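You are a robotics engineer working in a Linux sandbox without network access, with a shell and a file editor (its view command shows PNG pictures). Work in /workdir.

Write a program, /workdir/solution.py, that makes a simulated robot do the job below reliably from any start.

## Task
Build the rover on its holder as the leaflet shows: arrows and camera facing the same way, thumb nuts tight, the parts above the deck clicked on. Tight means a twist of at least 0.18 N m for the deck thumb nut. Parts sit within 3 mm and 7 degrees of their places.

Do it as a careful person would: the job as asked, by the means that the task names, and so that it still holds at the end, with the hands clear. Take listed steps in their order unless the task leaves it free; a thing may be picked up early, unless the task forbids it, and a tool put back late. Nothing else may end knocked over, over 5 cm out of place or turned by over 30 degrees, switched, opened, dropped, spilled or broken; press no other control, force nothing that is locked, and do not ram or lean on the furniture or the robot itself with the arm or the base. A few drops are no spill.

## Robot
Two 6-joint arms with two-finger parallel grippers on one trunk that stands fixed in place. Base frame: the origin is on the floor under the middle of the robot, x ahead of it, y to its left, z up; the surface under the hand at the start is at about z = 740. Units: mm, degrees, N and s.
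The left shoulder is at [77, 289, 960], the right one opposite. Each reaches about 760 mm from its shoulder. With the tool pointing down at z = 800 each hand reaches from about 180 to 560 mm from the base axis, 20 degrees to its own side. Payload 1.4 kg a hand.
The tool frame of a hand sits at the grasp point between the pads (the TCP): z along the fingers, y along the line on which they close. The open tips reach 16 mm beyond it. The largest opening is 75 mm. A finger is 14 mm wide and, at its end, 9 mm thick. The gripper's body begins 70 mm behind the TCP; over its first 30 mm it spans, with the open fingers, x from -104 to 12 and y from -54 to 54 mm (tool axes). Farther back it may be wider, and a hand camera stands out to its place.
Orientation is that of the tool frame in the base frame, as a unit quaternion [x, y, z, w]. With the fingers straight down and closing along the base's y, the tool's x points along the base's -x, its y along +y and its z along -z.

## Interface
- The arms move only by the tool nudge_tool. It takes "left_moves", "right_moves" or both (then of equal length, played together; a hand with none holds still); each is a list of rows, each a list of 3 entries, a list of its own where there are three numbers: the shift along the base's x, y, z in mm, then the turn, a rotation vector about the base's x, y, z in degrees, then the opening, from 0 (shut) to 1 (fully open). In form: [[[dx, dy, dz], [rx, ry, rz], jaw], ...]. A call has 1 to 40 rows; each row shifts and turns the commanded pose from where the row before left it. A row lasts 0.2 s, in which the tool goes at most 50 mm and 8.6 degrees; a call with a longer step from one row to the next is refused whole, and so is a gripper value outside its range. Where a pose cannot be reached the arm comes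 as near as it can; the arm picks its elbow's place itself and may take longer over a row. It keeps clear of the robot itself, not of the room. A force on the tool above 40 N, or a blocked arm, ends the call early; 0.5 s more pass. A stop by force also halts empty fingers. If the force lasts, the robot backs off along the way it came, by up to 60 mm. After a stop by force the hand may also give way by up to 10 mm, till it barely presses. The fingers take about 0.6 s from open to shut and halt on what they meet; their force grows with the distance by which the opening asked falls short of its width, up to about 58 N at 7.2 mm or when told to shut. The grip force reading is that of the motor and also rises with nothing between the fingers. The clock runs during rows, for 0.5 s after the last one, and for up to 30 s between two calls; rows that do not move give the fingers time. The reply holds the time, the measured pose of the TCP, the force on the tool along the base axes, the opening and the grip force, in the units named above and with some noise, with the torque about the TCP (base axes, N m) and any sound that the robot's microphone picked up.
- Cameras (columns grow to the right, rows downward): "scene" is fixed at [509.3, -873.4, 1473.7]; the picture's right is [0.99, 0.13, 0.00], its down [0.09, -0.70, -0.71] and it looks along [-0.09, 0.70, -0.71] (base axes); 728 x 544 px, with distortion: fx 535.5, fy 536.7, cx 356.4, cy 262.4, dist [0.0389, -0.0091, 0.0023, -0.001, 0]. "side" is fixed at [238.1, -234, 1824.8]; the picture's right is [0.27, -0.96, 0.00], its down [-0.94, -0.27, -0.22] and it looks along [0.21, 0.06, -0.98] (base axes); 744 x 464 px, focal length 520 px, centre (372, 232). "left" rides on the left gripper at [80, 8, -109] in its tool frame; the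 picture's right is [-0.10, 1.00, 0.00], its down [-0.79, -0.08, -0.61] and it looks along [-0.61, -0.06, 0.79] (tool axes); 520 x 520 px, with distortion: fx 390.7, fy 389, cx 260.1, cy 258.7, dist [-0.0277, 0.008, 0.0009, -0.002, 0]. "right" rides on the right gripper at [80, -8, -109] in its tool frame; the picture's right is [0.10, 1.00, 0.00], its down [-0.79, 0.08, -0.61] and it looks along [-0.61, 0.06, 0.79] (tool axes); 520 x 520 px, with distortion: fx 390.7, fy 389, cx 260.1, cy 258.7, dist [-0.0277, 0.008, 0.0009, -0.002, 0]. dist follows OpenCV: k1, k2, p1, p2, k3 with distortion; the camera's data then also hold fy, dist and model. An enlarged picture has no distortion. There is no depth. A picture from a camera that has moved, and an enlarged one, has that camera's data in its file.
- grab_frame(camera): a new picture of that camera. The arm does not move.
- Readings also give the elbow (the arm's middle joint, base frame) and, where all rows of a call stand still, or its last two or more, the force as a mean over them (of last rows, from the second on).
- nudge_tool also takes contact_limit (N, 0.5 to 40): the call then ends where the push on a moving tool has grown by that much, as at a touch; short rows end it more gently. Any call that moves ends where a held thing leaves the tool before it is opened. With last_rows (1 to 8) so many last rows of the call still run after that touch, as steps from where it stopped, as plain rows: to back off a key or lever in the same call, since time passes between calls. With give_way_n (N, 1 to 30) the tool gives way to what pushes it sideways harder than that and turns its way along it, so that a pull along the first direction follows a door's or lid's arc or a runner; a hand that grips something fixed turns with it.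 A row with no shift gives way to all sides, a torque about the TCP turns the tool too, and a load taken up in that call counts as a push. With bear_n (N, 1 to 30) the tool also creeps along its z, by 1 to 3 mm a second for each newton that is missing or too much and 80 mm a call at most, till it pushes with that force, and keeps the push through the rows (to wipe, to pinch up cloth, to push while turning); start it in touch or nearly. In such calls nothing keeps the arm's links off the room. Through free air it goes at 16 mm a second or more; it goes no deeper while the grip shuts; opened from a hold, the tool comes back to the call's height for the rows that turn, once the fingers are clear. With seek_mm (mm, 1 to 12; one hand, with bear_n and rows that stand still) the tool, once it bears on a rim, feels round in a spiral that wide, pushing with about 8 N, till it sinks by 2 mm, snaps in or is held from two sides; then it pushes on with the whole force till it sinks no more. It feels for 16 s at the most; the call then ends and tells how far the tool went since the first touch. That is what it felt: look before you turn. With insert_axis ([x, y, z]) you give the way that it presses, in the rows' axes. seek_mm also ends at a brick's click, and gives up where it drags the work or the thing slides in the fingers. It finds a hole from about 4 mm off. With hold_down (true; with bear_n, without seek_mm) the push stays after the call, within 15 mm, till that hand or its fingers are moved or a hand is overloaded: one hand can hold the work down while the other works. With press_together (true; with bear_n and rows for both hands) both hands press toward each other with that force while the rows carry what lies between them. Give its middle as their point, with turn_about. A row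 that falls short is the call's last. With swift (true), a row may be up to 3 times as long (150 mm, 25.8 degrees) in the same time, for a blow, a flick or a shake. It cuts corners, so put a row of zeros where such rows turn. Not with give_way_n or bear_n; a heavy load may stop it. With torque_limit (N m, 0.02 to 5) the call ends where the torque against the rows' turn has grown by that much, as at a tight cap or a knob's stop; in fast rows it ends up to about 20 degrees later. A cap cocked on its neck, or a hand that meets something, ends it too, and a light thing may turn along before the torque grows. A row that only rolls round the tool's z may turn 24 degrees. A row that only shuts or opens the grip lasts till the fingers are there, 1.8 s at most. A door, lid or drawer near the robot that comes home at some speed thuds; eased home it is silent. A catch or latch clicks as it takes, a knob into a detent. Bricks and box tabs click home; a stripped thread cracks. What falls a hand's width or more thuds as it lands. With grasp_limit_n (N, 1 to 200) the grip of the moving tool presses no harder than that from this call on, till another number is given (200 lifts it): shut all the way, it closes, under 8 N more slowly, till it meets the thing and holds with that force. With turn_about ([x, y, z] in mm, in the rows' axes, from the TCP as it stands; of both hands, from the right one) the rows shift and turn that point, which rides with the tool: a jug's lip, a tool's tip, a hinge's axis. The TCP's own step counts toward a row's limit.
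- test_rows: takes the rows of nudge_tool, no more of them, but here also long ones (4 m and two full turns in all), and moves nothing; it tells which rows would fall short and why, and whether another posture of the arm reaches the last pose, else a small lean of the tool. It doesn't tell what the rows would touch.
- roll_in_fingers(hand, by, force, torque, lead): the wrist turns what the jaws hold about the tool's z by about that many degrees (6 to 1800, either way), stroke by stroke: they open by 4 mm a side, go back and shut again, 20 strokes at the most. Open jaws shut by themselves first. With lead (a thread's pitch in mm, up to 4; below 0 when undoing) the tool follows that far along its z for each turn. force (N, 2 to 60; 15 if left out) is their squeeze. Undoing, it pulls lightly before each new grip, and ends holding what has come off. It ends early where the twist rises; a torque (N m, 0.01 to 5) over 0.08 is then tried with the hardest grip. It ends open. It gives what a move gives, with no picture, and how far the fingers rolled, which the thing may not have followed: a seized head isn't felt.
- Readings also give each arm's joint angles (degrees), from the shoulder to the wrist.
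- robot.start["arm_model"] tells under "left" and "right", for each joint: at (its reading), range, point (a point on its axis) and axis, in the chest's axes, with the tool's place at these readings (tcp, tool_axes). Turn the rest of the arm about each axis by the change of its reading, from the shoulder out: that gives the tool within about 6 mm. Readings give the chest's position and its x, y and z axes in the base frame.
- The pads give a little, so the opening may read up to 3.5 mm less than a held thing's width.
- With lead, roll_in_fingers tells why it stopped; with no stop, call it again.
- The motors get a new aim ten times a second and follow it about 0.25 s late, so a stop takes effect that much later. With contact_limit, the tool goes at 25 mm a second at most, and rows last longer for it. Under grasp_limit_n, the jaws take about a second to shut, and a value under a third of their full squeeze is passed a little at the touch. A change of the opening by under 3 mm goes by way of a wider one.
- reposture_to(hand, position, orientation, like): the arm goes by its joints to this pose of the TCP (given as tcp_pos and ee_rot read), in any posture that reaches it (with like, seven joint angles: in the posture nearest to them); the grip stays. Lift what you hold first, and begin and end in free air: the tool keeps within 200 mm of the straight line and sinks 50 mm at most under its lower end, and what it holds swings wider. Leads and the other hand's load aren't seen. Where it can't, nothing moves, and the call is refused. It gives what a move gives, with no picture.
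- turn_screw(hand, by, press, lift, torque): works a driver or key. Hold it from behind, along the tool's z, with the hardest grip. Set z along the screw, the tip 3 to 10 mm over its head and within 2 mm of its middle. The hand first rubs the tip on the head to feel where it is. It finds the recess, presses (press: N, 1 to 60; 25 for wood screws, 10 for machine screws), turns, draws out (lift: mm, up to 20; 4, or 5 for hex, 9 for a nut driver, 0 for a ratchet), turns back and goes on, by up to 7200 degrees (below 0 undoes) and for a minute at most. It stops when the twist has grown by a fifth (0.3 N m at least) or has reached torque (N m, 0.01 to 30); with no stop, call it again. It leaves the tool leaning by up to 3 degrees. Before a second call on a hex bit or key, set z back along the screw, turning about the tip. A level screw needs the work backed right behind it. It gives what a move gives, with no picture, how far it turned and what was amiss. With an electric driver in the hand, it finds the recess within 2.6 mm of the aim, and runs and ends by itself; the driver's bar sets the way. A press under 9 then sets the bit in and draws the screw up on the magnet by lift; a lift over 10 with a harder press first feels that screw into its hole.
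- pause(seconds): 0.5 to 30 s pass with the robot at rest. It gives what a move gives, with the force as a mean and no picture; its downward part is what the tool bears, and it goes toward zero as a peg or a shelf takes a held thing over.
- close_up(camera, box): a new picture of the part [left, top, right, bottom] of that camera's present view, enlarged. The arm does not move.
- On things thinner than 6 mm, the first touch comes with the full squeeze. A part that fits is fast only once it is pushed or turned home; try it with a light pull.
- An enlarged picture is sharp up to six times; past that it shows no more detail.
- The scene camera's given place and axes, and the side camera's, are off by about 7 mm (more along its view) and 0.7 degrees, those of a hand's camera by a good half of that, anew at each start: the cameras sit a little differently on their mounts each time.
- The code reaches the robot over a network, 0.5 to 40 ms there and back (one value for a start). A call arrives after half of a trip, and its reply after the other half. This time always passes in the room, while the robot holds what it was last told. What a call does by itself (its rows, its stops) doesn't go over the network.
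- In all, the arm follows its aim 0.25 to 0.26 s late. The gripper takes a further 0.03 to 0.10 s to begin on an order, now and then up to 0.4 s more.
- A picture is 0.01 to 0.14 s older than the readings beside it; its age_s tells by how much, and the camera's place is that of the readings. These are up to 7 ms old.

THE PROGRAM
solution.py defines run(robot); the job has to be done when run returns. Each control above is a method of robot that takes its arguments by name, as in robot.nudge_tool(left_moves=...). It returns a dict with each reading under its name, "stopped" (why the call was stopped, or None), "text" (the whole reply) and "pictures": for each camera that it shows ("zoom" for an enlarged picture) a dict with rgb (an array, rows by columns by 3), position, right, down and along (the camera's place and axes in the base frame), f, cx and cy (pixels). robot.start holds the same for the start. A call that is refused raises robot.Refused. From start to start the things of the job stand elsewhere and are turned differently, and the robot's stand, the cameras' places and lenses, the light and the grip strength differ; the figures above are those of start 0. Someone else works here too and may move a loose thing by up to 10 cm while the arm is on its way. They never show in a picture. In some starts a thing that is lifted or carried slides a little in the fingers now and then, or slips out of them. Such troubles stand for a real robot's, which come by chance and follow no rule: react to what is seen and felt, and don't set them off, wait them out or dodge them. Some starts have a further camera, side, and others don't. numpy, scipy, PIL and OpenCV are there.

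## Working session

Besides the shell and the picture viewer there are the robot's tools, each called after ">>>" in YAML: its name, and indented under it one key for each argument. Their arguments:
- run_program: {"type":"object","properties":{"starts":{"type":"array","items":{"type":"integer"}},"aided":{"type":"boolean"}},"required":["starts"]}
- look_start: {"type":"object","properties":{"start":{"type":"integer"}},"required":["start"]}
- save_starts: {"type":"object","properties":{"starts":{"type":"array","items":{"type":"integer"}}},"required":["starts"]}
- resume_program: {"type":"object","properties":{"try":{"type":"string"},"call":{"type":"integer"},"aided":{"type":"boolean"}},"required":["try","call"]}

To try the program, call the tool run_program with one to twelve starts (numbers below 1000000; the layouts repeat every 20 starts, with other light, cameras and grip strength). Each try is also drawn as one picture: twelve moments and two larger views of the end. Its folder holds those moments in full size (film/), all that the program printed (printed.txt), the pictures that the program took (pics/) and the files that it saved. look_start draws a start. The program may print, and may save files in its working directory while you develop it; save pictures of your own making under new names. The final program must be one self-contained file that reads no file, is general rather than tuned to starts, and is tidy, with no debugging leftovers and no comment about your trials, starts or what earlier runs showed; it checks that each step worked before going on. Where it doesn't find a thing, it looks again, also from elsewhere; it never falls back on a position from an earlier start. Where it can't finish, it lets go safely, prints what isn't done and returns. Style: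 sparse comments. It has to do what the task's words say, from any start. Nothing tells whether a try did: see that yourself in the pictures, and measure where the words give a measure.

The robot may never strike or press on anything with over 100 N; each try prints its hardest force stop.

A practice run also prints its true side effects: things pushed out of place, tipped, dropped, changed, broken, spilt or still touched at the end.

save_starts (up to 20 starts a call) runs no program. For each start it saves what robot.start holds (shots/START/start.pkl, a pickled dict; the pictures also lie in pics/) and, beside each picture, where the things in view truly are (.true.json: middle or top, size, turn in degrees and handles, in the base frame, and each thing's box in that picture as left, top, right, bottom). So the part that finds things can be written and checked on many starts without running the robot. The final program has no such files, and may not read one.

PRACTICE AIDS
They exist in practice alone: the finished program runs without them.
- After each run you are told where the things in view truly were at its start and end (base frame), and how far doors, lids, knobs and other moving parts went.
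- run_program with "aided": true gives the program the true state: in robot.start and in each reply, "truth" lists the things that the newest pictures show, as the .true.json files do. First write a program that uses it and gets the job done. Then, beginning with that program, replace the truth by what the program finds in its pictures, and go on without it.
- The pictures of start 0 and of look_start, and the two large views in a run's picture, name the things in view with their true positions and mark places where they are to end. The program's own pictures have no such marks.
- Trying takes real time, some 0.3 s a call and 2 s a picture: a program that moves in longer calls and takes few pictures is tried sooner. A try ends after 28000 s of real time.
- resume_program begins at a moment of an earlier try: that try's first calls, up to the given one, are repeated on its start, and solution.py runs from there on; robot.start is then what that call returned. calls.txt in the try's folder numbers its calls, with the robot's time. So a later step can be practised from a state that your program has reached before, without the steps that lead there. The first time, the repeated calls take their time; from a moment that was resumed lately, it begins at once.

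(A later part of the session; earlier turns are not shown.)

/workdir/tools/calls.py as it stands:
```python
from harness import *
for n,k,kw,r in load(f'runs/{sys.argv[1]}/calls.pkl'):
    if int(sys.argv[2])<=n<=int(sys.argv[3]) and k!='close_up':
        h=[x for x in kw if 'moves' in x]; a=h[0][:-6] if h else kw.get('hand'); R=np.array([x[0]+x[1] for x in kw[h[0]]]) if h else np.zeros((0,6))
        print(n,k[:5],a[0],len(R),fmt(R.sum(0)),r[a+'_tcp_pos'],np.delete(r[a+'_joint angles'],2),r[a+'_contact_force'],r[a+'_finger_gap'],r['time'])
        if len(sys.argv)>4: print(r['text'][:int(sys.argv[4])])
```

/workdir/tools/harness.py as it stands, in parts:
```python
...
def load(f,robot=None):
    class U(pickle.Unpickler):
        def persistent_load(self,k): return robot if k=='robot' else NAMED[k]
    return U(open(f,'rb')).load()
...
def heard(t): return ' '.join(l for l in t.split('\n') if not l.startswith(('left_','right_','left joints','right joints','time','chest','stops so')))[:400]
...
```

View /workdir/v/a.png

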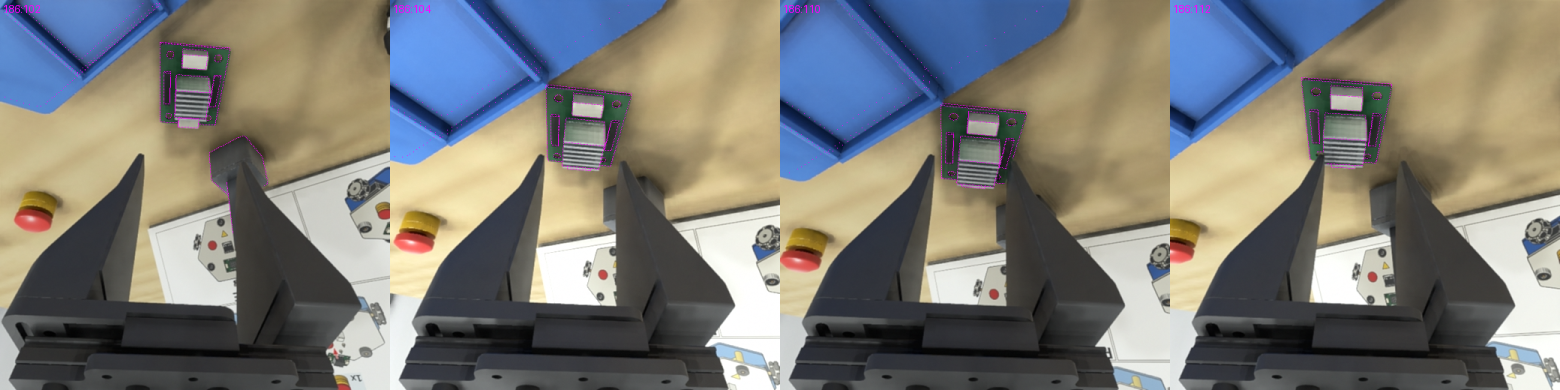

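```bash
cd /workdir; cat tools/zs.py; rm v/a.png; S=390 ./py tools/zs.py 193:782 193:795 193:802 193:808 193:810 193:814 193:820 193:826 && echo ok; sed -n 1,60p src/35_table.py | head -5; grep -n "def right_way_round" -A22 src/*.py; grep -n "def settle" -A14 src/*.py;  grep -n "def grounded" -A16 src/*.py
```

```text
# zs.py run:n[:k] ... zoomed overlays of the k-th item (default all) around the first item
from harness import *
from dv import mont
def crop(run,n,k=None,px=390,plain=False):
    v,items=getview(run,n); its=[i for _,i in items if i]; its=its if k is None else [its[k]]
    if its:
        sh,T=its[0]; c=v.project(apply(T,sh.centre)); h=np.clip(1.25*sh.radius*v.scale(apply(T,sh.centre)),40,260)
    else: c=np.array([260,260.]); h=260
    s=px/(2*h); M=np.array([[s,0,px/2-s*c[0]],[0,s,px/2-s*c[1]]]); im=cv2.warpAffine(v.rgb,M,(px,px),flags=cv2.INTER_CUBIC)
    im=(255*(im/255)**.75).astype('u1')
    for sh,T in [] if plain else its:
        for p in edge_points(v,sh,T,500)[1]*s+M[:,2]: cv2.circle(im,tuple(p.round().astype(int).tolist()),1,(255,0,255),-1 if px>450 else 0) if 0 else im.__setitem__((int(np.clip(round(p[1]),0,px-1)),int(np.clip(round(p[0]),0,px-1))),(255,0,255))
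    return im
if __name__=='__main__':
    ims=[];lab=[];px=int(os.environ.get('S',390))
    for a in sys.argv[1:]:
        w=a.split(':'); run=w[0] if '_' in w[0] else sorted(d for d in os.listdir('runs') if d.endswith('_start'+w[0]))[-1]
        ims.append(crop(run,w[1],int(w[2]) if len(w)>2 and w[2]!='p' else None,px,w[-1]=='p')); lab.append(a)
    mont(ims,'v/a.png',min(len(ims),1600//px),labels=lab)
ok
# ---------------------------------------------------------------- what lies on the table

CELL = 3.0
GRID = np.stack(np.meshgrid(np.arange(120, 900, CELL), np.arange(-880, 620, CELL), indexing='ij'), -1)
SHOULDERS = np.array([[60, 300], [60, -300]])
src/35_table.py:129:def right_way_round(view, kind, fit, taken):
src/35_table.py-130-    """The best of the Fits that a thing which looks much alike from several sides allows."""
src/35_table.py-131-    turns = range(kind.alike, 360, kind.alike) if kind.alike else ()
src/35_table.py-132-    fit = max([fit] + [settle(view, kind, fit.T @ flat(0, 0, 0, yaw), taken) for yaw in turns], key=lambda f: f.score)
src/35_table.py-133-    return settle(view, kind, by_arrow(view, kind, fit.T), taken) if kind in (CHASSIS, DECK) else fit
src/35_table.py-134-
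src/35_table.py-135-
src/35_table.py-136-def by_arrow(view, kind, T):
src/35_table.py-137-    """A plate's pose, turned by sixths until its arrow is where the view shows yellow."""
src/35_table.py-138-    corners = kind.shape.pieces[1].points
src/35_table.py-139-    poses = T @ pose(R=spin(2, np.arange(0, 360, 60)))
src/35_table.py-140-    uv = view.project(apply(poses, (corners + 2 * corners.mean(0)) / 3).reshape(-1, 3))
src/35_table.py-141-    yellow = (pick_pixels(view, view.shares(), COLOURS.index('yellow'), uv) * view.inside(uv)).reshape(6, -1).mean(1)
src/35_table.py-142-    return poses[np.argmax(yellow)] if yellow.max() > yellow[0] + 0.5 else T
src/35_table.py-143-
src/35_table.py-144-
src/35_table.py-145-def grounded(kind, T):
src/35_table.py-146-    """The pose moved onto the table, unless it seems to lie on something else."""
src/35_table.py-147-    drop = clearance(kind, T)
src/35_table.py-148-    return T if drop > (0 if kind is DRIVE else 9) else shifted(T, -drop * UP)
src/35_table.py-149-
src/35_table.py-150-
src/35_table.py-151-def settle(view, kind, T, taken=()):
src/35_table.py:151:def settle(view, kind, T, taken=()):
src/35_table.py-152-    first = np.clip(0.12 * kind.shape.radius * view.scale(T[:3, 3]), 5, 16)
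src/35_table.py-153-    return refine(view, kind.shape, T, lying(kind, T), blockers=taken, reaches=np.geomspace(first, 2.5, 6))
src/35_table.py-154-
src/35_table.py-155-
src/35_table.py-156-def gain(fit):
src/35_table.py-157-    return fit.area * (2 * fit.match - 1) * fit.found
src/35_table.py-158-
src/35_table.py-159-
src/35_table.py-160-def convincing(fit):
src/35_table.py-161-    return fit.found > 0.55 and fit.match > 0.66 and fit.seen > (0.28 if fit.found > 0.7 and fit.match > 0.8 else 0.45)
src/35_table.py-162-
src/35_table.py-163-
src/35_table.py-164-def confirming(fit):
src/35_table.py-165-    """Less will do for a thing that is already known to be there."""
src/35_table.py:145:def grounded(kind, T):
src/35_table.py-146-    """The pose moved onto the table, unless it seems to lie on something else."""
src/35_table.py-147-    drop = clearance(kind, T)
src/35_table.py-148-    return T if drop > (0 if kind is DRIVE else 9) else shifted(T, -drop * UP)
src/35_table.py-149-
src/35_table.py-150-
src/35_table.py-151-def settle(view, kind, T, taken=()):
src/35_table.py-152-    first = np.clip(0.12 * kind.shape.radius * view.scale(T[:3, 3]), 5, 16)
src/35_table.py-153-    return refine(view, kind.shape, T, lying(kind, T), blockers=taken, reaches=np.geomspace(first, 2.5, 6))
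src/35_table.py-154-
src/35_table.py-155-
src/35_table.py-156-def gain(fit):
src/35_table.py-157-    return fit.area * (2 * fit.match - 1) * fit.found
src/35_table.py-158-
src/35_table.py-159-
src/35_table.py-160-def convincing(fit):
src/35_table.py-161-    return fit.found > 0.55 and fit.match > 0.66 and fit.seen > (0.28 if fit.found > 0.7 and fit.match > 0.8 else 0.45)
```

View /workdir/v/a.png

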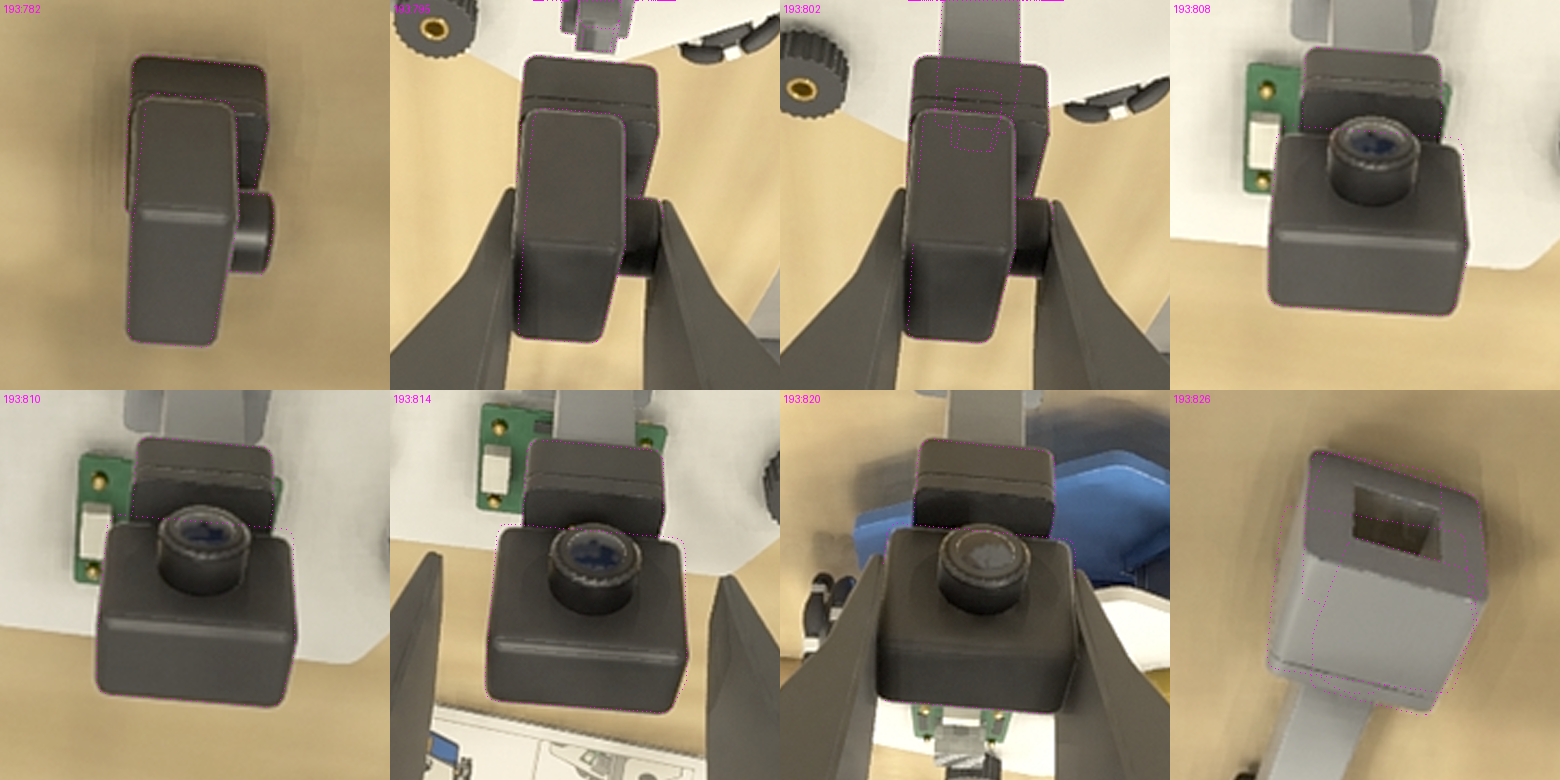

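```bash
cd /workdir; for r in runs/03[6-9]_* runs/040_*; do [ -f $r/say.txt ] && awk -v r=$(basename $r) '/==/{k=$3} /heard.*(pop|snap)/{s=s" "k":"$1":"$NF} END{print r s}' $r/say.txt; done | grep pop; echo; cat dev/calls.py; awk '$1+0>=500 && $1+0<=570' runs/040_start190/say.txt | cut -c1-200 | head -70
```

```text
036_start121 stop:892:snap stop:895:snap driver:912:snap driver:915:pop driver:915:pop driver:921:one driver:925:snap mast:962:snap mast:965:snap camera:996:snap camera:999:snap
036_start124 stop:1073:snap stop:1076:snap driver:1194:snap driver:1197:snap mast:1215:snap mast:1218:pop camera:1263:snap camera:1266:snap drag:1432:pop mast:1525:snap mast:1528:pop mast:1528:pop mast:1535:snap mast:1538:snap
036_start125 stop:840:snap stop:843:snap driver:869:snap driver:872:snap mast:1082:snap mast:1085:snap camera:1103:snap camera:1106:pop camera:1106:pop camera:1112:snap camera:1115:pop camera:1115:pop camera:1121:snap camera:1124:pop camera:1124:pop camera:1130:snap camera:1133:pop camera:1133:pop camera:1139:snap camera:1142:pop camera:1142:pop camera:1166:snap camera:1169:pop camera:1169:pop
036_start128 stop:851:snap stop:854:snap driver:874:snap driver:877:pop driver:877:pop driver:883:snap driver:886:snap mast:914:snap mast:917:snap camera:955:snap camera:958:pop camera:958:pop camera:964:snap camera:967:pop camera:967:pop camera:972:snap camera:975:snap
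036_start134 stop:827:snap stop:830:snap driver:850:snap driver:853:pop driver:853:pop driver:858:snap driver:861:pop driver:861:pop driver:866:snap driver:869:snap driver:870:pop mast:909:snap mast:912:snap mast:913:pop camera:957:snap camera:964:snap camera:980:snap camera:983:snap
036_start135 stop:828:snap stop:831:snap driver:848:snap driver:851:pop driver:851:pop driver:857:snap driver:860:pop driver:860:pop driver:866:snap driver:869:pop driver:869:pop driver:875:snap driver:878:pop driver:878:pop driver:884:snap driver:887:pop driver:887:pop driver:909:snap driver:912:snap mast:938:snap mast:941:snap camera:959:snap camera:962:pop camera:962:pop camera:967:snap camera:970:pop camera:970:pop camera:976:snap camera:979:pop camera:979:pop camera:985:snap camera:988:pop camera:988:pop camera:994:snap camera:997:pop camera:997:pop camera:1021:snap camera:1024:pop camera:1024:pop camera:1030:snap camera:1033:pop camera:1033:pop camera:1045:one camera:1049:pop camera:1049:pop camera:1054:snap camera:1057:pop camera:1057:pop camera:1079:snap camera:1082:snap camera:1083:pop
037_start153 stop:831:snap driver:884:snap mast:924:snap camera:944:snap camera:948:pop camera:970:snap camera:974:pop camera:983:snap camera:987:pop camera:996:snap camera:1000:pop camera:1120:snap camera:1124:pop camera:1253:snap
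040_start193 stop:702:snap driver:729:snap mast:774:snap camera:799:snap camera:803:pop
040_start194 stop:647:snap driver:673:snap mast:702:snap mast:705:pop mast:725:snap camera:765:snap

from harness import *
run,a,b=sys.argv[1],int(sys.argv[2]),int(sys.argv[3])
if '_' not in run: run=sorted(d for d in os.listdir('runs') if d.endswith('_start'+run))[-1]
for n,k,kw,r in load(f'runs/{run}/calls.pkl'):
    if a<=n<=b and 'left_tcp_pos' in r and k!='close_up':
        s='left' if 'left_moves' in kw or kw.get('hand')=='left' else 'right'
        rows=kw.get(s+'_moves',[])
        print(n,k,s,len(rows),np.sum([x[0] for x in rows],0).round(1) if rows else '',r['time'],r[s+'_tcp_pos'],np.delete(r[s+'_joint angles'],2),r[s+'_contact_force'],r[s+'_finger_gap'],heard(r['text'])[:150])
500 tighten -62.52 2.46 [3.0 20.0 24.0] 25.90
501 tighten -59.92 2.71 [0.0 18.0 30.0] 25.90
502 tighten -56.99 2.62 [-5.0 9.0 33.0] 25.90
503 tighten -54.50 2.97 [3.0 26.0 39.0] 25.90
508 == drag thumb nut [778.2 148.4 747.0] left [11.1 88.6 36.9 -2.3 99.6 94.5] [-80.0 0.0 0.0] 1139.90
510 refit thumb nut [-6.5 2.9 1.5 0.9 -0.6 -1.6] 0.86 0.95 1.00
512 refit thumb nut [0.0 -0.5 -0.8 0.0 0.1 2.1] 0.92 0.95 1.00
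514 pressed [0.1 -2.4 -1.8]
515 dragged [-87.4 2.6 -15.8] [-80.0 0.0 0.0]
517 refit thumb nut [21.5 -1.8 1.5 0.0 -0.9 -6.3] 0.27 0.82 1.00
517 search 0.29 0.83 1.00
517 LOST thumb nut [736.7 151.4 747.7]
519 hunt thumb nut
521 hunt thumb nut
523 hunt thumb nut
526 base [0.1 0.9 1.6 -0.1 -0.1 -0.4] 0.92 0.25
526 hunt thumb nut
526 refit driver board [-2.1 3.9 0.0 0.0 0.2 1.4] 0.62 0.47 0.09
528 base [0.3 0.3 1.4 -0.2 -0.2 -0.3] 0.89 0.19
528 hunt thumb nut
528 refit driver board [-1.1 2.4 -0.0 -0.2 0.3 1.7] 0.73 0.76 0.20
540 hunt thumb nut
540 hunt thumb nut
540 hunt thumb nut
540 hunt thumb nut
540 hunt thumb nut
540 noticed thumb nut [765.7 146.1 740.2] [0.0 -0.0 1.0] 0.77 0.82
540 == drag thumb nut [765.6 146.1 747.4] left [11.5 88.9 36.2 -1.8 100.0 94.7] [-77.3 20.7 0.0] 1199.80
543 refit thumb nut [-7.6 5.6 2.7 0.6 -0.3 6.5] 0.26 0.80 1.00
543 search 0.26 0.81 1.00
543 LOST thumb nut [765.6 146.1 747.4]
545 hunt thumb nut
547 hunt thumb nut
549 hunt thumb nut
551 hunt thumb nut
553 hunt thumb nut
555 base [1.6 0.0 1.8 0.1 -0.0 -0.5] 0.98 0.22
555 hunt thumb nut
555 refit driver board [-0.8 1.0 0.1 -0.3 -0.2 -1.9] 0.56 0.66 0.69
568 hunt thumb nut
568 noticed thumb nut [763.2 146.4 740.1] [0.0 -0.0 1.0] 0.73 0.84
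568 == drag thumb nut [763.2 146.4 747.3] left [11.5 87.6 38.9 -3.3 100.0 94.7] [-80.0 0.0 0.0] 1259.80
570 refit thumb nut [-4.7 6.3 2.3 0.4 -0.5 8.7] 0.25 0.83 1.00
570 search 0.27 0.82 1.00
570 LOST thumb nut [763.2 146.4 747.3]
```

```bash
cd /workdir; ./py dev/calls.py 194 698 712;  ./py dev/calls.py 153 940 950; ./py dev/calls.py 153 968 976; ./py dev/calls.py 190 509 517; S=390 ./py tools/zs.py 190:510 190:512 190:514 190:517:0 190:540 190:543:0 190:568 190:570:0
```

```text
698 nudge_tool right 7 [ 10.1   6.1 -13.4] 1555.9 [392.2, -178.1, 895.4] [ 26.2  -4.3 138.7   1.5 108.1  20. ] [-1.8, -0.4, 3.9] 14.9 
699 nudge_tool right 5 [-2.3  3.6 -5.5] 1557.4 [391.9, -176.6, 892.9] [ 26.3  -3.9 139.1   0.7 108.   20.2] [-3.4, -0.8, 7.7] 14.9 
700 nudge_tool right 6 [-28.9 -13.  -22.6] 1559.1 [390.3, -175.6, 891.2] [ 26.6  -3.8 139.4   0.7 108.   20.4] [2.6, -0.2, 6.6] 14.9 
701 nudge_tool right 6 [-25.7  -8.4 -20.2] 1560.8 [388.8, -175.7, 887.6] [ 26.7  -3.5 139.7   0.5 107.9  20.5] [0.6, 0.0, 13.4] 14.9 
702 nudge_tool right 6 [-27.3 -10.3 -18.6] 1562.5 [385.8, -176.2, 882.4] [ 26.8  -3.1 140.2   0.3 107.8  20.6] [1.9, -0.8, 17.5] 14.9 heard: snap
704 nudge_tool right 4 [80.6 31.8 67.4] 1564.2 [392.7, -177.0, 890.0] [ 26.4  -3.5 139.6  -0.4 108.3  20.4] [1.6, 1.8, 2.2] 14.9 
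705 nudge_tool right 6 [10.2  0.8 25.1] 1565.9 [393.3, -177.3, 896.3] [ 26.3  -4.4 138.9   0.9 108.3  20.4] [2.1, 0.3, -3.8] 14.9 heard: pop
706 nudge_tool right 2 [ -2.8  -1.9 -11. ] 1566.8 [393.2, -177.7, 896.1] [ 26.3  -4.4 139.    0.9 108.3  20.4] [1.6, 0.2, -0.4] 14.9 
707 nudge_tool right 2 [-0.1 -0.4 -0.2] 1567.7 [393.1, -177.4, 896.0] [ 26.4  -4.4 139.    0.9 108.3  20.4] [0.4, 0.2, -0.2] 14.9 
708 nudge_tool right 6 [ 2.5  1.5 16.5] 1569.4 [392.8, -177.4, 904.3] [ 26.3  -5.7 138.3   2.6 108.3  20.4] [0.0, 0.3, -2.9] 14.9 
709 nudge_tool right 2 [-2.9 -1.2 -8.2] 1570.3 [392.6, -177.2, 904.0] [ 26.4  -5.7 138.3   2.5 108.3  20.4] [0.7, 0.2, -0.9] 14.9 
710 nudge_tool right 2 [-0.2  0.2 -0.3] 1571.2 [392.4, -176.9, 904.0] [ 26.4  -5.7 138.3   2.5 108.3  20.4] [0.2, -0.4, -0.7] 14.9 
711 nudge_tool right 6 [ 2.1  1.4 16.6] 1573.0 [391.8, -177.6, 910.8] [ 26.3  -6.8 137.7   3.9 108.3  20.4] [0.0, -0.1, -2.6] 14.9 
712 nudge_tool right 2 [-3.  -1.8 -9.8] 1573.9 [391.7, -177.9, 910.9] [ 26.3  -6.9 137.8   3.9 108.3  20.4] [-0.4, -0.4, -0.8] 14.9 
940 nudge_tool right 27 [-127.   316.4  137.6] 1999.4 [453.0, -134.9, 967.2] [ 20.7  33.1  63.6  77.   70.9 -69.6] [3.9, 1.1, 1.3] 24.8 
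942 nudge_tool right 10 [ -6.4   1.  -26. ] 2002.3 [445.6, -130.9, 943.2] [ 21.4  30.7  72.9  69.4  70.5 -68.5] [1.9, 1.3, -0.4] 24.8 
943 nudge_tool right 5 [ -2.7   1.8 -14.1] 2003.9 [445.2, -129.1, 940.0] [ 21.7  30.7  73.6  68.6  70.8 -68. ] [2.0, 0.0, 1.4] 24.8 
944 nudge_tool right 6 [ -5.5  -3.6 -25.5] 2005.6 [445.2, -129.3, 938.1] [ 21.9  30.9  73.7  68.5  71.3 -67.9] [-0.9, 0.0, 9.2] 24.8 heard: snap
945 nudge_tool right 6 [ -4.8  -2.8 -15.1] 2007.3 [445.0, -129.1, 937.3] [ 22.   31.   73.7  68.5  71.5 -67.9] [-1.6, -0.2, 15.3] 24.8 
947 nudge_tool right 2 [12.9  7.  44.7] 2008.5 [445.3, -129.1, 939.0] [ 21.9  30.8  73.7  68.5  71.3 -67.9] [-1.8, -0.2, 0.6] 24.8 
948 nudge_tool right 7 [ 1.2 -2.4 26.8] 2010.5 [445.9, -130.4, 963.2] [ 21.9  32.7  65.1  76.5  71.7 -68.1] [-3.0, -1.3, -1.5] 24.8 heard: pop
949 nudge_tool right 7 [ 9.7 -4.3 -2.9] 2012.4 [455.4, -134.6, 966.9] [ 20.5  34.2  62.   78.   70.6 -70. ] [-4.4, -0.5, -1.4] 24.8 
969 nudge_tool right 10 [ -4.8  -0.9 -37.6] 2047.7 [446.1, -130.3, 940.3] [ 21.4  31.1  73.   69.2  70.3 -68.9] [1.4, -0.5, 0.9] 24.8 
970 nudge_tool right 6 [ -7.   -4.1 -19. ] 2049.4 [446.0, -130.2, 938.2] [ 21.5  31.3  73.1  69.2  70.5 -68.8] [-1.7, -1.1, 8.6] 24.8 heard: snap
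971 nudge_tool right 6 [ -4.6  -2.8 -15.3] 2051.2 [445.7, -130.1, 937.4] [ 21.6  31.4  73.1  69.2  70.7 -68.8] [-2.9, -0.9, 12.7] 24.8 
973 nudge_tool right 2 [12.2  7.3 44.8] 2052.3 [445.8, -130.0, 938.9] [ 21.5  31.2  73.1  69.1  70.5 -68.8] [-1.2, 0.5, 1.1] 24.8 
974 nudge_tool right 7 [ 1.2 -2.5 25.9] 2054.3 [446.5, -131.0, 964.6] [ 21.5  33.1  64.2  77.4  70.9 -69.1] [-3.4, -1.6, -1.1] 24.8 heard: pop
975 reposture_to right 0  2055.0 [446.4, -130.9, 964.6] [ 21.5  33.   64.2  77.4  70.9 -69.1] [-1.8, -0.5, -1.4] 24.8 
976 nudge_tool right 7 [ 9.  -3.3 -2.1] 2056.9 [454.0, -135.6, 966.8] [ 20.4  34.   62.3  78.1  70.5 -70.3] [-4.1, -1.2, -1.4] 24.8 
509 nudge_tool left 24 [ 511.4 -306.3 -181.1] 1145.3 [774.9, 144.3, 805.7] [11.1 79.8 41.3  0.5 99.6 94.4] [-6.0, 2.0, 2.3] 0.0 
511 nudge_tool left 9 [  2.5   5.4 -33.2] 1149.0 [777.6, 146.6, 771.9] [10.8 86.2 36.3 -1.2 99.4 94.4] [-6.1, 0.2, 3.1] 0.0 
513 nudge_tool left 8 [ -2.8  -3.3 -18.9] 1151.3 [778.1, 144.0, 759.1] [11.  89.4 32.7 -0.8 99.5 94.4] [-6.2, 1.8, 2.0] 0.0 
515 nudge_tool left 18 [-106.8    3.2   -7.4] 1155.5 [689.4, 148.0, 750.1] [ 12.5  70.3  57.9  15.3 100.9  95.5] [3.4, -0.3, -0.8] 0.0 
516 nudge_tool left 8 [28.  -0.4 82.8] 1157.6 [689.9, 148.8, 794.7] [ 12.5  65.1  57.5  20.9 100.9  95.6] [-0.5, -0.3, -1.2] 0.0 
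```

View /workdir/v/a.png

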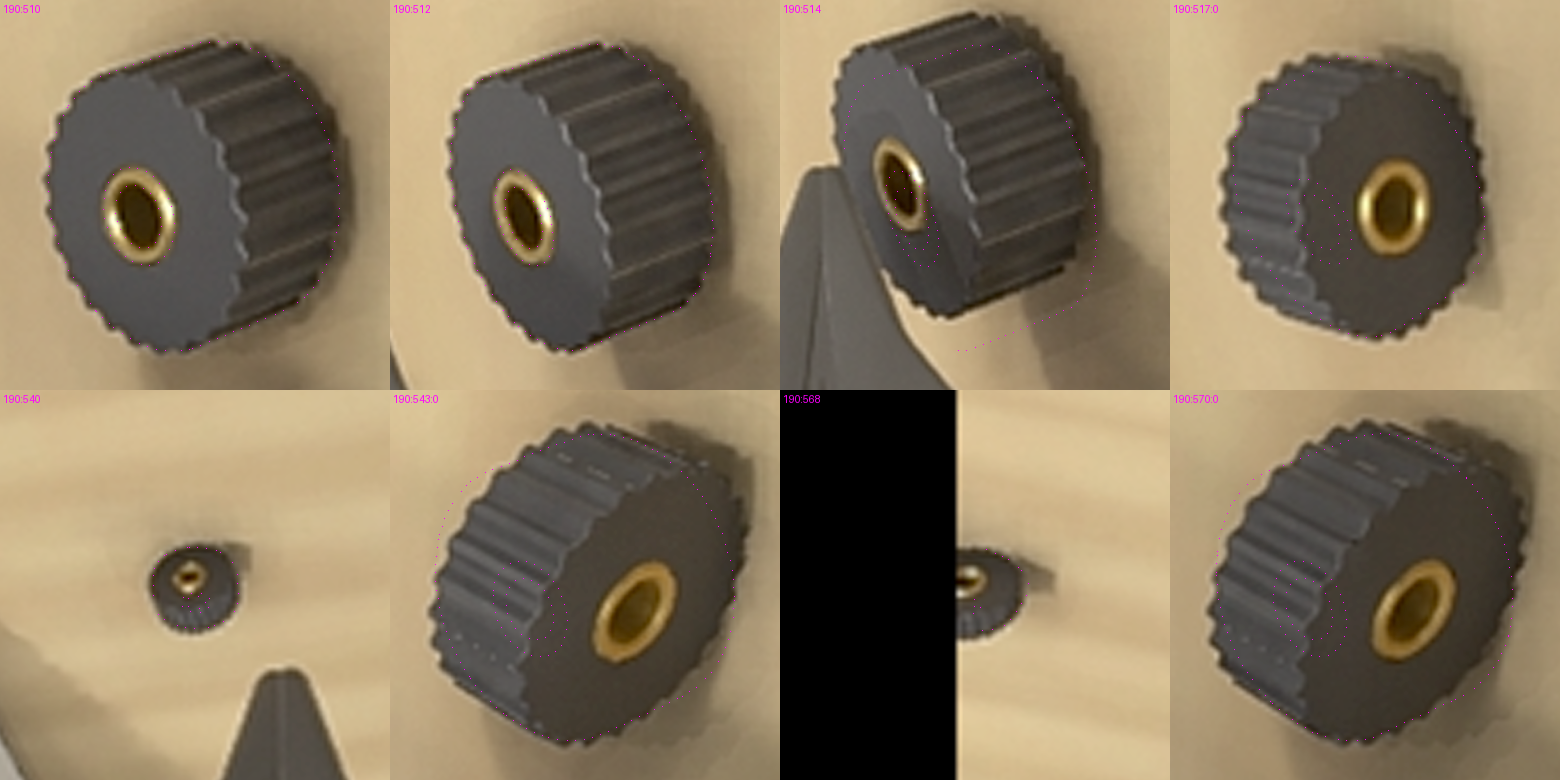

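```bash
cd /workdir; grep -n "^def \|^class " src/50_plan.py; sed -n '/^def drag_path/,/^def route/p' src/50_plan.py | head -90; for r in runs/03[5-9]_* runs/040_*; do [ -f $r/say.txt ] && grep -A6 "== drag thumb" $r/say.txt | grep -E "drag|pressed|LOST" | head -8 | sed "s/^/$(basename $r) /" | cut -c1-150; done
```

```text
11:def field(shape):
15:def in_frames(T, X):
19:def hand_room(T, gaps, fine, coarse):
30:def link_room(arm, q, points):
38:class Grasps:
46:def grasps_of(kind):
66:def effort(arm, tools, rise=HOVER, steepest=STEEPEST, ease=45.0, care=0.6, least_bend=0):
79:def blindness(world, thing, T, tools):
92:def standoff(world, tool, way, gap):
101:def turned_from(tool, tools):
106:def resembles(tool, tools):
110:class Site:
169:class Move:
187:def best_move(arms, start, end, limit=np.inf):
200:def taking_cost(world, arms, thing):
207:def way_out(world, thing):
226:def free_places(world, thing, rover):
239:def slant_costs(kind, *down):
248:def staged_move(world, arms, thing, start, seat, rover):
295:def resting_site(world, arm, thing, rover, grasps):
312:def usable(site, arm, base, count):
323:def cheapest(choices, poses, grasps):
332:def fingertip_poses(thing, others):
351:def drag_shifts(world, arms, thing, rover):
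370:def drag_path(arm, tool, shifts, shares):
379:def best_drag(world, arms, thing, rover, favoured=None):
413:def route(world, arm, q, held=None, hold=None):
def drag_path(arm, tool, shifts, shares):
    """The tool's poses at some shares of each shift; a hand that is stretched out rises as it comes in."""
    tip = apply(tool, [0, 0, 16])
    outward = unit((tip - arm.home[:3, 3]) * [1, 1, 0])
    leans = np.clip(-0.25 * shifts @ outward, 0, max(65 - angle(tool[:3, 2], outward), 0))
    turns = Rotation.from_rotvec(np.outer(np.outer(shares, leans), np.cross(UP, outward)) * DEG).as_matrix()
    return pose(tip + np.multiply.outer(shares, shifts), turns.reshape(len(shares), -1, 3, 3)) @ shifted(tool, -tip)


def best_drag(world, arms, thing, rover, favoured=None):
    """How to draw a thing into the open with the fingertips: the arm, the tool's pose, its way in, and the shift."""
    fine, coarse = world.points(thing.middle, 190, 5, [thing]), world.points(thing.middle, 460, 12, [thing])
    near = np.vstack([fine[norm(fine - thing.middle) < 110], apply(thing.T, thing.shape.cloud(4))])
    shifts, outcomes = drag_shifts(world, arms, thing, rover)
    tools, spots, pressing = fingertip_poses(thing, fine)
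    tipping = 1.5 * ramp((spots - thing.middle) @ unit(shifts).T, -4, 3) * (thing.shape.radius < 30)
    pressing = pressing + sum(0.7 * resembles(tool, tools) for tool in thing.failures) + blindness(world, thing, thing.T, tools)
    if favoured is not None:
        pressing = pressing + 0.6 * turned_from(favoured, tools)
    best, limit = None, np.inf
    for arm in arms if len(shifts) else ():
        costs = pressing + effort(arm, tools, 22, ease=60)
        hopes = costs + (tipping + outcomes).min(1)
        order = np.argsort(hopes)[:min(np.isfinite(costs).sum(), 6000)]
        tried = 0
        for some in np.array_split(order, 1 + len(order) // 150) if len(order) else ():
            if hopes[some[0]] >= limit or tried > 24:
                break
            rooms = hand_room(shifted(tools[some], 4.5 * UP), 0, near, coarse)
            for k in some[rooms > 2.5][::3][:6]:
                tried += 1
                tool, ways = tools[k], np.array([24 * UP, -24 * tools[k, :3, 2] + 6 * UP])
                entries = pose(tool[:3, 3] + ways[:, None] * [[0.5], [1]], tool[:3, :3])
                way = ways[np.argmax([hand_room(entry, 0, near, coarse).min() for entry in entries])]
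                path = drag_path(arm, tool, shifts, [0.15, 0.4, 0.7, 1])
                rooms = hand_room(shifted(path, 2 * UP).reshape(-1, 4, 4), 0, fine, coarse).reshape(4, -1).min(0)
                able = (rooms > 2) & (leeway(arm.rough_joints(path)).min(0) > 1)
                total = np.where(able, costs[k] + tipping[k] + outcomes + 1.5 * ramp(-rooms, -8, 0) ** 2, np.inf)
                if total.min() < limit and link_room(arm, arm.rough_joints(tool[None]), np.vstack([CHEST[:1], coarse]))[0] > 2:
                    best, limit = (arm, tool, way, shifts[np.argmin(total)]), total.min()
    return best


def route(world, arm, q, held=None, hold=None):
035_start101 84 == drag thumb nut [509.0 21.4 746.2] left [33.5 60.5 64.4 47.1 81.1 -105.0] [-35.4 35.4 0.0] 175.70
035_start101 90 pressed [2.4 -1.2 4.5]
035_start101 91 dragged [-83.3 56.1 -9.5] [-69.3 40.0 0.0]
035_start101 93 LOST thumb nut [420.1 74.5 746.6]
035_start105 67 == drag thumb nut [444.6 375.9 746.4] left [1.3 37.0 157.6 -62.1 127.3 85.0] [-12.5 21.7 0.0] 149.30
035_start105 73 pressed [9.0 -1.3 5.3]
035_start105 74 dragged [-15.5 16.6 -8.3] [-12.5 21.7 0.0]
035_start110 69 == drag thumb nut [770.5 159.7 746.6] left [11.2 92.9 29.0 1.7 99.3 94.7] [-20.7 77.3 0.0] 118.60
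035_start110 74 pressed [1.8 -0.9 4.8]
035_start110 75 dragged [-18.9 77.2 7.0] [-20.7 77.3 0.0]
035_start110 77 == drag thumb nut [751.3 236.0 748.7] left [7.9 82.3 38.9 10.2 80.3 -68.3] [-80.0 0.0 0.0] 155.90
036_start129 835 == drag thumb nut [508.6 97.5 745.8] left [26.5 58.4 67.1 51.0 78.0 -102.4] [-17.7 17.7 0.0] 1733.80
036_start129 841 pressed [-2.0 0.9 1.3]
036_start129 842 dragged [-31.8 57.4 -13.5] [-12.9 48.3 0.0]
036_start129 844 == drag thumb nut [500.2 101.5 748.6] left [22.5 56.2 70.7 48.2 99.9 92.7] [-21.7 12.5 0.0] 1752.00
036_start129 850 pressed [-2.0 1.1 1.3]
036_start129 851 dragged [-14.9 28.6 0.4] [-12.5 21.7 0.0]
036_start129 853 == drag thumb nut [500.2 113.2 747.3] left [23.0 59.0 65.5 44.9 94.2 23.3] [-12.5 21.7 0.0] 1775.00
036_start129 860 pressed [-1.0 -1.0 1.9]
036_start134 591 == drag thumb nut [582.5 259.9 755.0] left [10.2 64.1 55.7 50.2 87.7 -100.1] [-69.3 -40.0 0.0] 1296.00
036_start134 593 LOST thumb nut [582.5 259.9 755.0]
036_start134 595 == drag thumb nut [280.1 -94.7 745.8] right [49.5 35.5 113.7 38.1 97.6 -47.5] [-20.7 77.3 0.0] 1313.90
036_start134 601 pressed [-0.4 1.1 2.5]
036_start134 602 dragged [-1.5 92.8 -5.8] [0.0 80.0 0.0]
037_start146 883 == drag thumb nut [502.1 437.6 752.5] left [-15.5 58.3 66.0 59.1 75.4 -73.8] [-40.0 -69.3 0.0] 1834.80
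037_start146 885 LOST thumb nut [502.1 437.6 752.5]
037_start146 885 == drag thumb nut [533.4 437.7 754.6] left [-10.4 57.2 70.3 47.1 88.9 -79.2] [-40.0 -69.3 0.0] 1838.30
037_start146 887 LOST thumb nut [533.4 437.7 754.6]
037_start146 889 == drag thumb nut [593.1 458.6 756.3] left [-10.2 59.4 71.4 28.0 91.4 -79.9] [-77.3 -20.7 0.0] 1846.00
037_start146 891 LOST thumb nut [593.1 458.6 756.3]
037_start146 893 == drag thumb nut [575.1 461.3 758.6] left [-13.2 66.3 51.7 56.6 84.2 -101.5] [-40.0 -69.3 0.0] 1857.20
037_start146 895 LOST thumb nut [575.1 461.3 758.6]
037_start150 521 == drag thumb nut [766.5 160.6 746.7] left [10.4 87.9 38.5 -2.9 98.3 94.2] [-12.9 -48.3 0.0] 1179.90
037_start150 527 pressed [1.9 0.6 -1.9]
037_start150 528 dragged [-9.6 -14.9 -0.6] [-12.5 -21.7 0.0]
037_start150 530 == drag thumb nut [761.3 145.6 746.1] left [13.3 88.6 37.1 -1.9 100.8 95.6] [-20.7 77.3 0.0] 1195.00
037_start150 536 pressed [-0.2 -1.3 -1.3]
037_start150 537 dragged [-20.5 40.9 -14.1] [-12.9 48.3 0.0]
037_start157 61 == drag thumb nut [425.6 -20.6 747.3] right [36.9 54.9 71.6 47.4 79.9 -29.1] [-56.6 56.6 0.0] 148.00
037_start157 67 pressed [-1.3 1.0 3.4]
037_start157 68 dragged [-95.6 11.9 -9.1] [-77.3 20.7 0.0]
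037_start157 586 == drag thumb nut [638.2 -25.3 747.4] left [28.4 72.3 54.8 11.7 96.7 96.8] [-77.3 20.7 0.0] 1227.20
037_start157 593 pressed [4.2 1.4 1.1]
037_start157 594 dragged [-72.2 25.1 2.7] [-77.3 20.7 0.0]
037_start157 743 == drag thumb nut [408.3 -15.4 747.4] right [45.7 48.0 87.8 34.8 99.4 -71.3] [-20.7 77.3 0.0] 1656.10
037_start157 749 pressed [-12.5 -18.0 57.1]
038_start163 440 == drag thumb nut [268.6 155.3 752.2] left [46.0 24.3 131.2 24.8 101.8 -36.1] [69.3 -40.0 0.0] 910.60
038_start163 446 pressed [-0.1 -0.5 2.0]
038_start163 447 dragged [75.9 -47.4 -2.8] [69.3 -40.0 0.0]
038_start166 606 == drag thumb nut [349.3 -133.9 747.3] left [56.5 48.3 96.0 15.7 75.1 -109.5] [-20.7 77.3 0.0] 1347.10
038_start166 612 pressed [12.8 -38.3 52.3]
038_start166 613 dragged [-19.9 60.8 26.3] [-20.7 77.3 0.0]
038_start166 635 == drag thumb nut [347.8 -140.0 747.6] left [59.1 59.4 68.3 47.0 81.7 -109.1] [-20.7 77.3 0.0] 1469.40
038_start166 641 pressed [2.3 -7.0 3.3]
038_start166 642 dragged [-30.4 84.3 -10.7] [-20.7 77.3 0.0]
038_start166 1515 == drag thumb nut [608.2 -214.2 755.0] right [9.6 61.5 56.6 49.5 79.8 -79.8] [6.5 24.1 0.0] 3100.80
038_start166 1517 == drag thumb nut [579.4 -225.4 750.6] right [-5.8 66.1 57.0 60.2 61.4 102.2] [-40.0 -69.3 0.0] 3118.70
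038_start170 539 == drag thumb nut [773.4 155.7 747.0] left [10.9 88.2 38.1 -2.7 99.4 94.7] [-80.0 0.0 0.0] 1179.90
038_start170 545 pressed [1.4 -0.7 -2.1]
038_start170 546 dragged [-88.9 1.5 -15.8] [-80.0 0.0 0.0]
038_start170 570 == drag thumb nut [714.0 157.5 747.6] left [14.6 78.2 44.2 9.8 101.6 38.3] [-56.6 56.6 0.0] 1234.60
038_start170 576 pressed [2.8 0.3 0.6]
038_start170 577 dragged [-68.2 59.1 -17.6] [-56.6 56.6 0.0]
038_start177 61 == drag thumb nut [425.2 -20.1 747.4] right [38.5 57.7 66.4 57.4 79.1 -67.4] [-80.0 0.0 0.0] 150.20
038_start177 63 LOST thumb nut [425.2 -20.1 747.4]
038_start177 537 == drag thumb nut [422.5 -10.6 752.4] right [41.6 45.3 90.1 32.3 87.2 -73.6] [-20.7 77.3 0.0] 1235.80
038_start177 543 pressed [3.2 5.0 -1.5]
038_start177 544 dragged [-29.0 81.1 -14.3] [-20.7 77.3 0.0]
038_start177 559 == drag thumb nut [427.3 -17.0 747.1] left [28.5 48.9 121.8 -47.1 63.5 44.1] [-69.3 40.0 0.0] 1300.70
038_start177 565 pressed [0.7 1.1 4.5]
038_start177 566 dragged [-87.5 52.4 -13.5] [-69.3 40.0 0.0]
039_start186 991 == drag thumb nut [534.3 -40.1 747.2] left [33.6 68.3 52.9 44.7 66.3 -101.0] [-56.6 56.6 0.0] 2024.00
039_start186 993 LOST thumb nut [534.3 -40.1 747.2]
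039_start186 1334 == drag thumb nut [487.2 46.1 799.6] left [34.0 50.7 72.8 50.7 85.0 -94.1] [-77.3 -20.7 0.0] 2925.90
039_start186 1340 pressed [0.2 0.4 -2.2]
039_start186 1341 dragged [-87.8 -17.7 -16.4] [-77.3 -20.7 0.0]
040_start190 508 == drag thumb nut [778.2 148.4 747.0] left [11.1 88.6 36.9 -2.3 99.6 94.5] [-80.0 0.0 0.0] 1139.90
040_start190 514 pressed [0.1 -2.4 -1.8]
040_start190 515 dragged [-87.4 2.6 -15.8] [-80.0 0.0 0.0]
040_start190 540 == drag thumb nut [765.6 146.1 747.4] left [11.5 88.9 36.2 -1.8 100.0 94.7] [-77.3 20.7 0.0] 1199.80
040_start190 543 LOST thumb nut [765.6 146.1 747.4]
040_start190 568 == drag thumb nut [763.2 146.4 747.3] left [11.5 87.6 38.9 -3.3 100.0 94.7] [-80.0 0.0 0.0] 1259.80
040_start190 570 LOST thumb nut [763.2 146.4 747.3]
040_start190 594 == drag thumb nut [765.7 146.2 747.4] left [12.0 88.4 37.2 -2.3 100.4 95.0] [-77.3 20.7 0.0] 1311.80
```

```bash
cd /workdir; sed -n '/^def lying/,/^def right_way_round/p' src/35_table.py; grep -n "NUT = " -B1 -A4 src/25_parts.py; grep -n "CAMERA = " -B1 -A6 src/25_parts.py; grep -n "PINCHES = " -A22 src/50_plan.py src/25_parts.py
```

```text
def lying(kind, T):
    """What is known of a thing's pose from its lying on the table."""
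    loose = kind is DRIVE or T[2, 2] < 0.99 or kind is not CHASSIS and clearance(kind, T) > 12
    return information(T, (8, 8, 6 if loose else 1.2), (10, 10, 12) if loose else (1, 1, 12), about=kind.shape.centre)


def postures(kind, place, fallen, floor):
    """Lists of poses in which a thing may lie at a place, the likeliest list first."""
    def turned(down, lift=0.0):
        period = kind.period if abs(down[2]) == 1 else 360
        yaws = np.arange(0, period or 1, 6 if kind.shape.radius > 80 else 15)
        return [shifted(kind.resting(unit(down), *place[:2], yaw), (floor - TABLE + lift) * UP) for yaw in yaws]

    yield turned(kind.downs[0], CHASSIS_TOP - 5 - TABLE if kind is CHASSIS else 0)
    if kind is DRIVE:
        yield [T for x in (-0.5, 0, 0.5) for y in (-0.65, -0.3, 0.05) for T in turned([x, y, -1.01], 3)]
    if fallen:
        yield from map(turned, kind.downs[1:])


def search(view, kind, place, span, taken=(), fallen=False, floor=TABLE):
    """The best Fit of a thing of this kind that lies within span mm of a place."""
    best = None
    for poses in postures(kind, place, fallen, floor):
        fits = [settle(view, kind, T, taken) for T in slide(view, kind.shape, poses, span, taken)[:2 + len(poses) // 70]]
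        fit = max(fits, key=lambda fit: fit.score)
        if best is None or fit.score > best.score + (0.1 if fit.T[2, 2] < 0.6 < best.T[2, 2] else 0):
            best = fit
        if kind is DRIVE and (best.score < 0.2 or best.score > 0.72) and not fallen:
            break
    return right_way_round(view, kind, best, taken)


def right_way_round(view, kind, fit, taken):
113-              (-UP, X_AXIS), 0, two_ended=True)
114:NUT = Kind('thumb nut', [lathe([(13.6, 3.1), (13.6, 13.65), (12.85, 14.4)], 'black', edges='outline'),
115-                         lathe([(8, 0), (8, 3.1)], 'black', edges='none', n=12),
116-                         Mark(ring(4.75, 14.45), 'yellow'), Mark(ring(3.05, 14.45), 'any')], (-UP, X_AXIS, UP), 0)
117-BUTTON = Kind('stop button', [lathe([(14.6, 0), (14.6, 15.9)], 'yellow'),
118-                              lathe([(15.3, 20.3), (15.3, 26.1), (12.9, 28.3), (6.1, 30.1), (1, 30.5)], 'red', edges='outline')],
126-                     peg(4.5, 86.2, 95.2, 'grey')], (-UP, X_AXIS, (0.98, 0, 0.19)), 90)
127:CAMERA = Kind('camera', [block(12.6, 12.6, 0, 16.8, 'black', round_=2), block(17, 8, 16.8, 46, 'black', (0, 2.4), 2),
128-                         lathe([(7, -13.5), (7, -5.6)], 'black', n=20).moved(pose((0, 0, 31.6)) @ Z_TO_Y)],
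129-              (-UP, X_AXIS, -X_AXIS, -Y_AXIS, (0, 1, 0.07), UP), alike=180)
130-REST = Kind('wheel rest', [block(115, 20, 0, 20, 'wood')], period=180)
131-KIT = {BATTERY: 1, DRIVE: 3, SPACER: 3, NUT: 3, BUTTON: 1, BOARD: 1, MAST: 1, CAMERA: 1}
132-WEIGHTS = {BATTERY: 1.0, DRIVE: 0.9, DECK: 1.2, MAST: 0.4, CAMERA: 0.3}
133-
src/25_parts.py:135:PINCHES = {
src/25_parts.py-136-    BATTERY: [((0, 0, 18), Y_AXIS, 32, 0), ((0, 0, 12), Y_AXIS, 32, 0.1), ((0, 0, 18), X_AXIS, 66, 1.5),
src/25_parts.py-137-              ((0, 0, 12), UP, 24, 0.2)],
src/25_parts.py-138-    DRIVE: [((0, 7, 17.5), X_AXIS, 44.8, 0), ((0, -3, 17.5), X_AXIS, 44.8, 0.3), ((-11, 14.8, 17.5), Y_AXIS, 64.5, 0.7),
src/25_parts.py-139-            ((-11, 37.9, 14), X_AXIS, 55, 1.0), ((4, 5, 12.35), UP, 24.7, 0.2)],
src/25_parts.py-140-    SPACER: [((0, 0, 29), Y_AXIS, 16, 0), ((0, 0, 20), Y_AXIS, 16, 0.15), ((0, 0, 35), Y_AXIS, 16, 0.5)],
src/25_parts.py-141-    DECK: [((*MAST_PEG, 11.5), X_AXIS, 16, 0), ((*MAST_PEG, 11.5), Y_AXIS, 16, 0)],
src/25_parts.py-142-    NUT: [((0, 0, 10.5), Y_AXIS, 27.5, 0), ((0, 0, 4.5), Y_AXIS, 27.5, 0.6)],
src/25_parts.py-143-    BUTTON: [((0, 0, 11), Y_AXIS, 29.6, 0), ((0, 0, 16), Y_AXIS, 29.6, 0.4), ((0, 0, 25), Y_AXIS, 30, 1.2)],
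src/25_parts.py-144-    BOARD: [((0, 0, 12.5), Y_AXIS, 20, 0), ((0, 0, 15), Y_AXIS, 20, 0.3), ((0, 0, 14), X_AXIS, 19.4, 0.4)],
src/25_parts.py-145-    MAST: [((0, 0, 66), Y_AXIS, 16, 0), ((0, 0, 50), Y_AXIS, 16, 0.1), ((0, 0, 20), Y_AXIS, 34, 0.3)],
src/25_parts.py-146-    CAMERA: [((0, 2.4, 30), X_AXIS, 34, 0), ((0, -1.5, 31.6), Y_AXIS, 23.9, 0.5)],
src/25_parts.py-147-}
src/25_parts.py-148-
src/25_parts.py-149-
```

```bash
cd /workdir; cat > dev/snaps.py <<'E'
from harness import *
import glob
for d in sorted(glob.glob('runs/03[89]_*')+glob.glob('runs/04*_*')):
    if not os.path.exists(d+'/calls.pkl'): continue
    C=[c for c in load(d+'/calls.pkl') if 'left_tcp_pos' in c[3] and c[1]=='nudge_tool']
    idx=[i for i,c in enumerate(C) if 'snap' in heard(c[3]['text'])]
    for j,i in enumerate(idx):
        if j not in eval(sys.argv[1]): continue
        s='left' if 'left_moves' in C[i][2] else 'right'
        p0=np.array(C[i][3][s+'_tcp_pos']); out=''
        for c in C[i:i+6]:
            r=c[3]; out+=' | %.1f F%s'%(r[s+'_tcp_pos'][2]-p0[2],np.round(r[s+'_contact_force']).astype(int).tolist())+('POP' if 'pop' in heard(r['text']) else '')
            if r[s+'_finger_gap']>C[i][3][s+'_finger_gap']+5: break
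        print(d[5:8],d[14:],j,s[0],out.replace(', ',','))
E
./py dev/snaps.py "(3,4)"
```

```text
038 163 3 r  | 0.0 F[1,1,9] | -1.1 F[0,0,15] | 1.3 F[0,0,2] | 1.4 F[0,0,0]
038 170 3 r  | 0.0 F[3,1,4] | -1.7 F[1,0,10] | -2.7 F[2,-1,17] | -0.2 F[-2,-1,-1] | 0.1 F[-1,-1,0]
038 172 3 r  | 0.0 F[4,1,4] | -0.9 F[4,0,12] | 0.3 F[-2,-1,0] | 0.3 F[-2,-1,0]
039 180 3 r  | 0.0 F[4,3,6] | -1.0 F[4,3,11] | 0.3 F[0,-1,-2] | 0.4 F[0,0,-1]
039 183 3 r  | 0.0 F[1,1,8] | -1.5 F[0,0,16] | 1.1 F[0,1,2] | 1.2 F[-1,0,0]
039 187 3 r  | 0.0 F[1,0,4] | -1.1 F[1,1,9] | 0.3 F[-1,-1,3] | 0.4 F[1,0,1]
039 191 3 r  | 0.0 F[-1,-1,10] | -0.7 F[-2,1,17] | 0.2 F[-1,-1,2] | 0.4 F[0,0,-1]
039 192 3 r  | 0.0 F[6,2,7] | -1.0 F[4,2,11] | 0.3 F[-1,-1,0] | 0.4 F[-2,-1,0]
039 197 3 r  | 0.0 F[6,2,7] | -1.1 F[5,1,12] | 0.3 F[1,0,2] | 0.5 F[0,0,0]
040 181 3 r  | 0.0 F[2,2,6] | -1.3 F[2,1,10] | 0.3 F[-1,0,1] | 0.3 F[1,1,0]
040 182 3 r  | 0.0 F[6,2,12] | 1.4 F[-1,-1,-1] | 1.6 F[0,-1,0]
040 184 3 l  | 0.0 F[1,2,9] | -1.9 F[0,3,14] | 2.3 F[-1,1,3] | 2.6 F[0,1,0]
040 185 3 r  | 0.0 F[1,0,11] | -1.2 F[1,-1,17] | 1.8 F[-1,2,3] | 2.1 F[0,0,0]
040 188 3 r  | 0.0 F[0,0,7] | -1.5 F[-1,-1,15] | 1.1 F[-2,0,4] | 1.4 F[0,0,1]
040 189 3 r  | 0.0 F[-5,-2,-2] | 0.3 F[4,2,8] | -0.6 F[5,2,10] | 0.6 F[0,0,1] | 0.9 F[2,1,0]
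040 193 3 r  | 0.0 F[1,-1,5] | 0.0 F[2,0,8] | -1.2 F[0,0,16] | 0.5 F[-3,-1,-2]POP | 0.8 F[-3,-2,-2]
040 194 3 r  | 0.0 F[2,0,5] | -2.0 F[0,1,16] | 1.0 F[-2,-1,4] | 1.4 F[0,-1,0]
040 194 4 r  | 0.0 F[1,-2,9] | -0.7 F[0,-1,16] | 1.3 F[-2,-1,3] | 1.4 F[0,1,1]
040 206 3 r  | 0.0 F[5,1,13] | -1.8 F[1,0,12] | 1.9 F[3,0,4] | 1.1 F[2,1,1]
```

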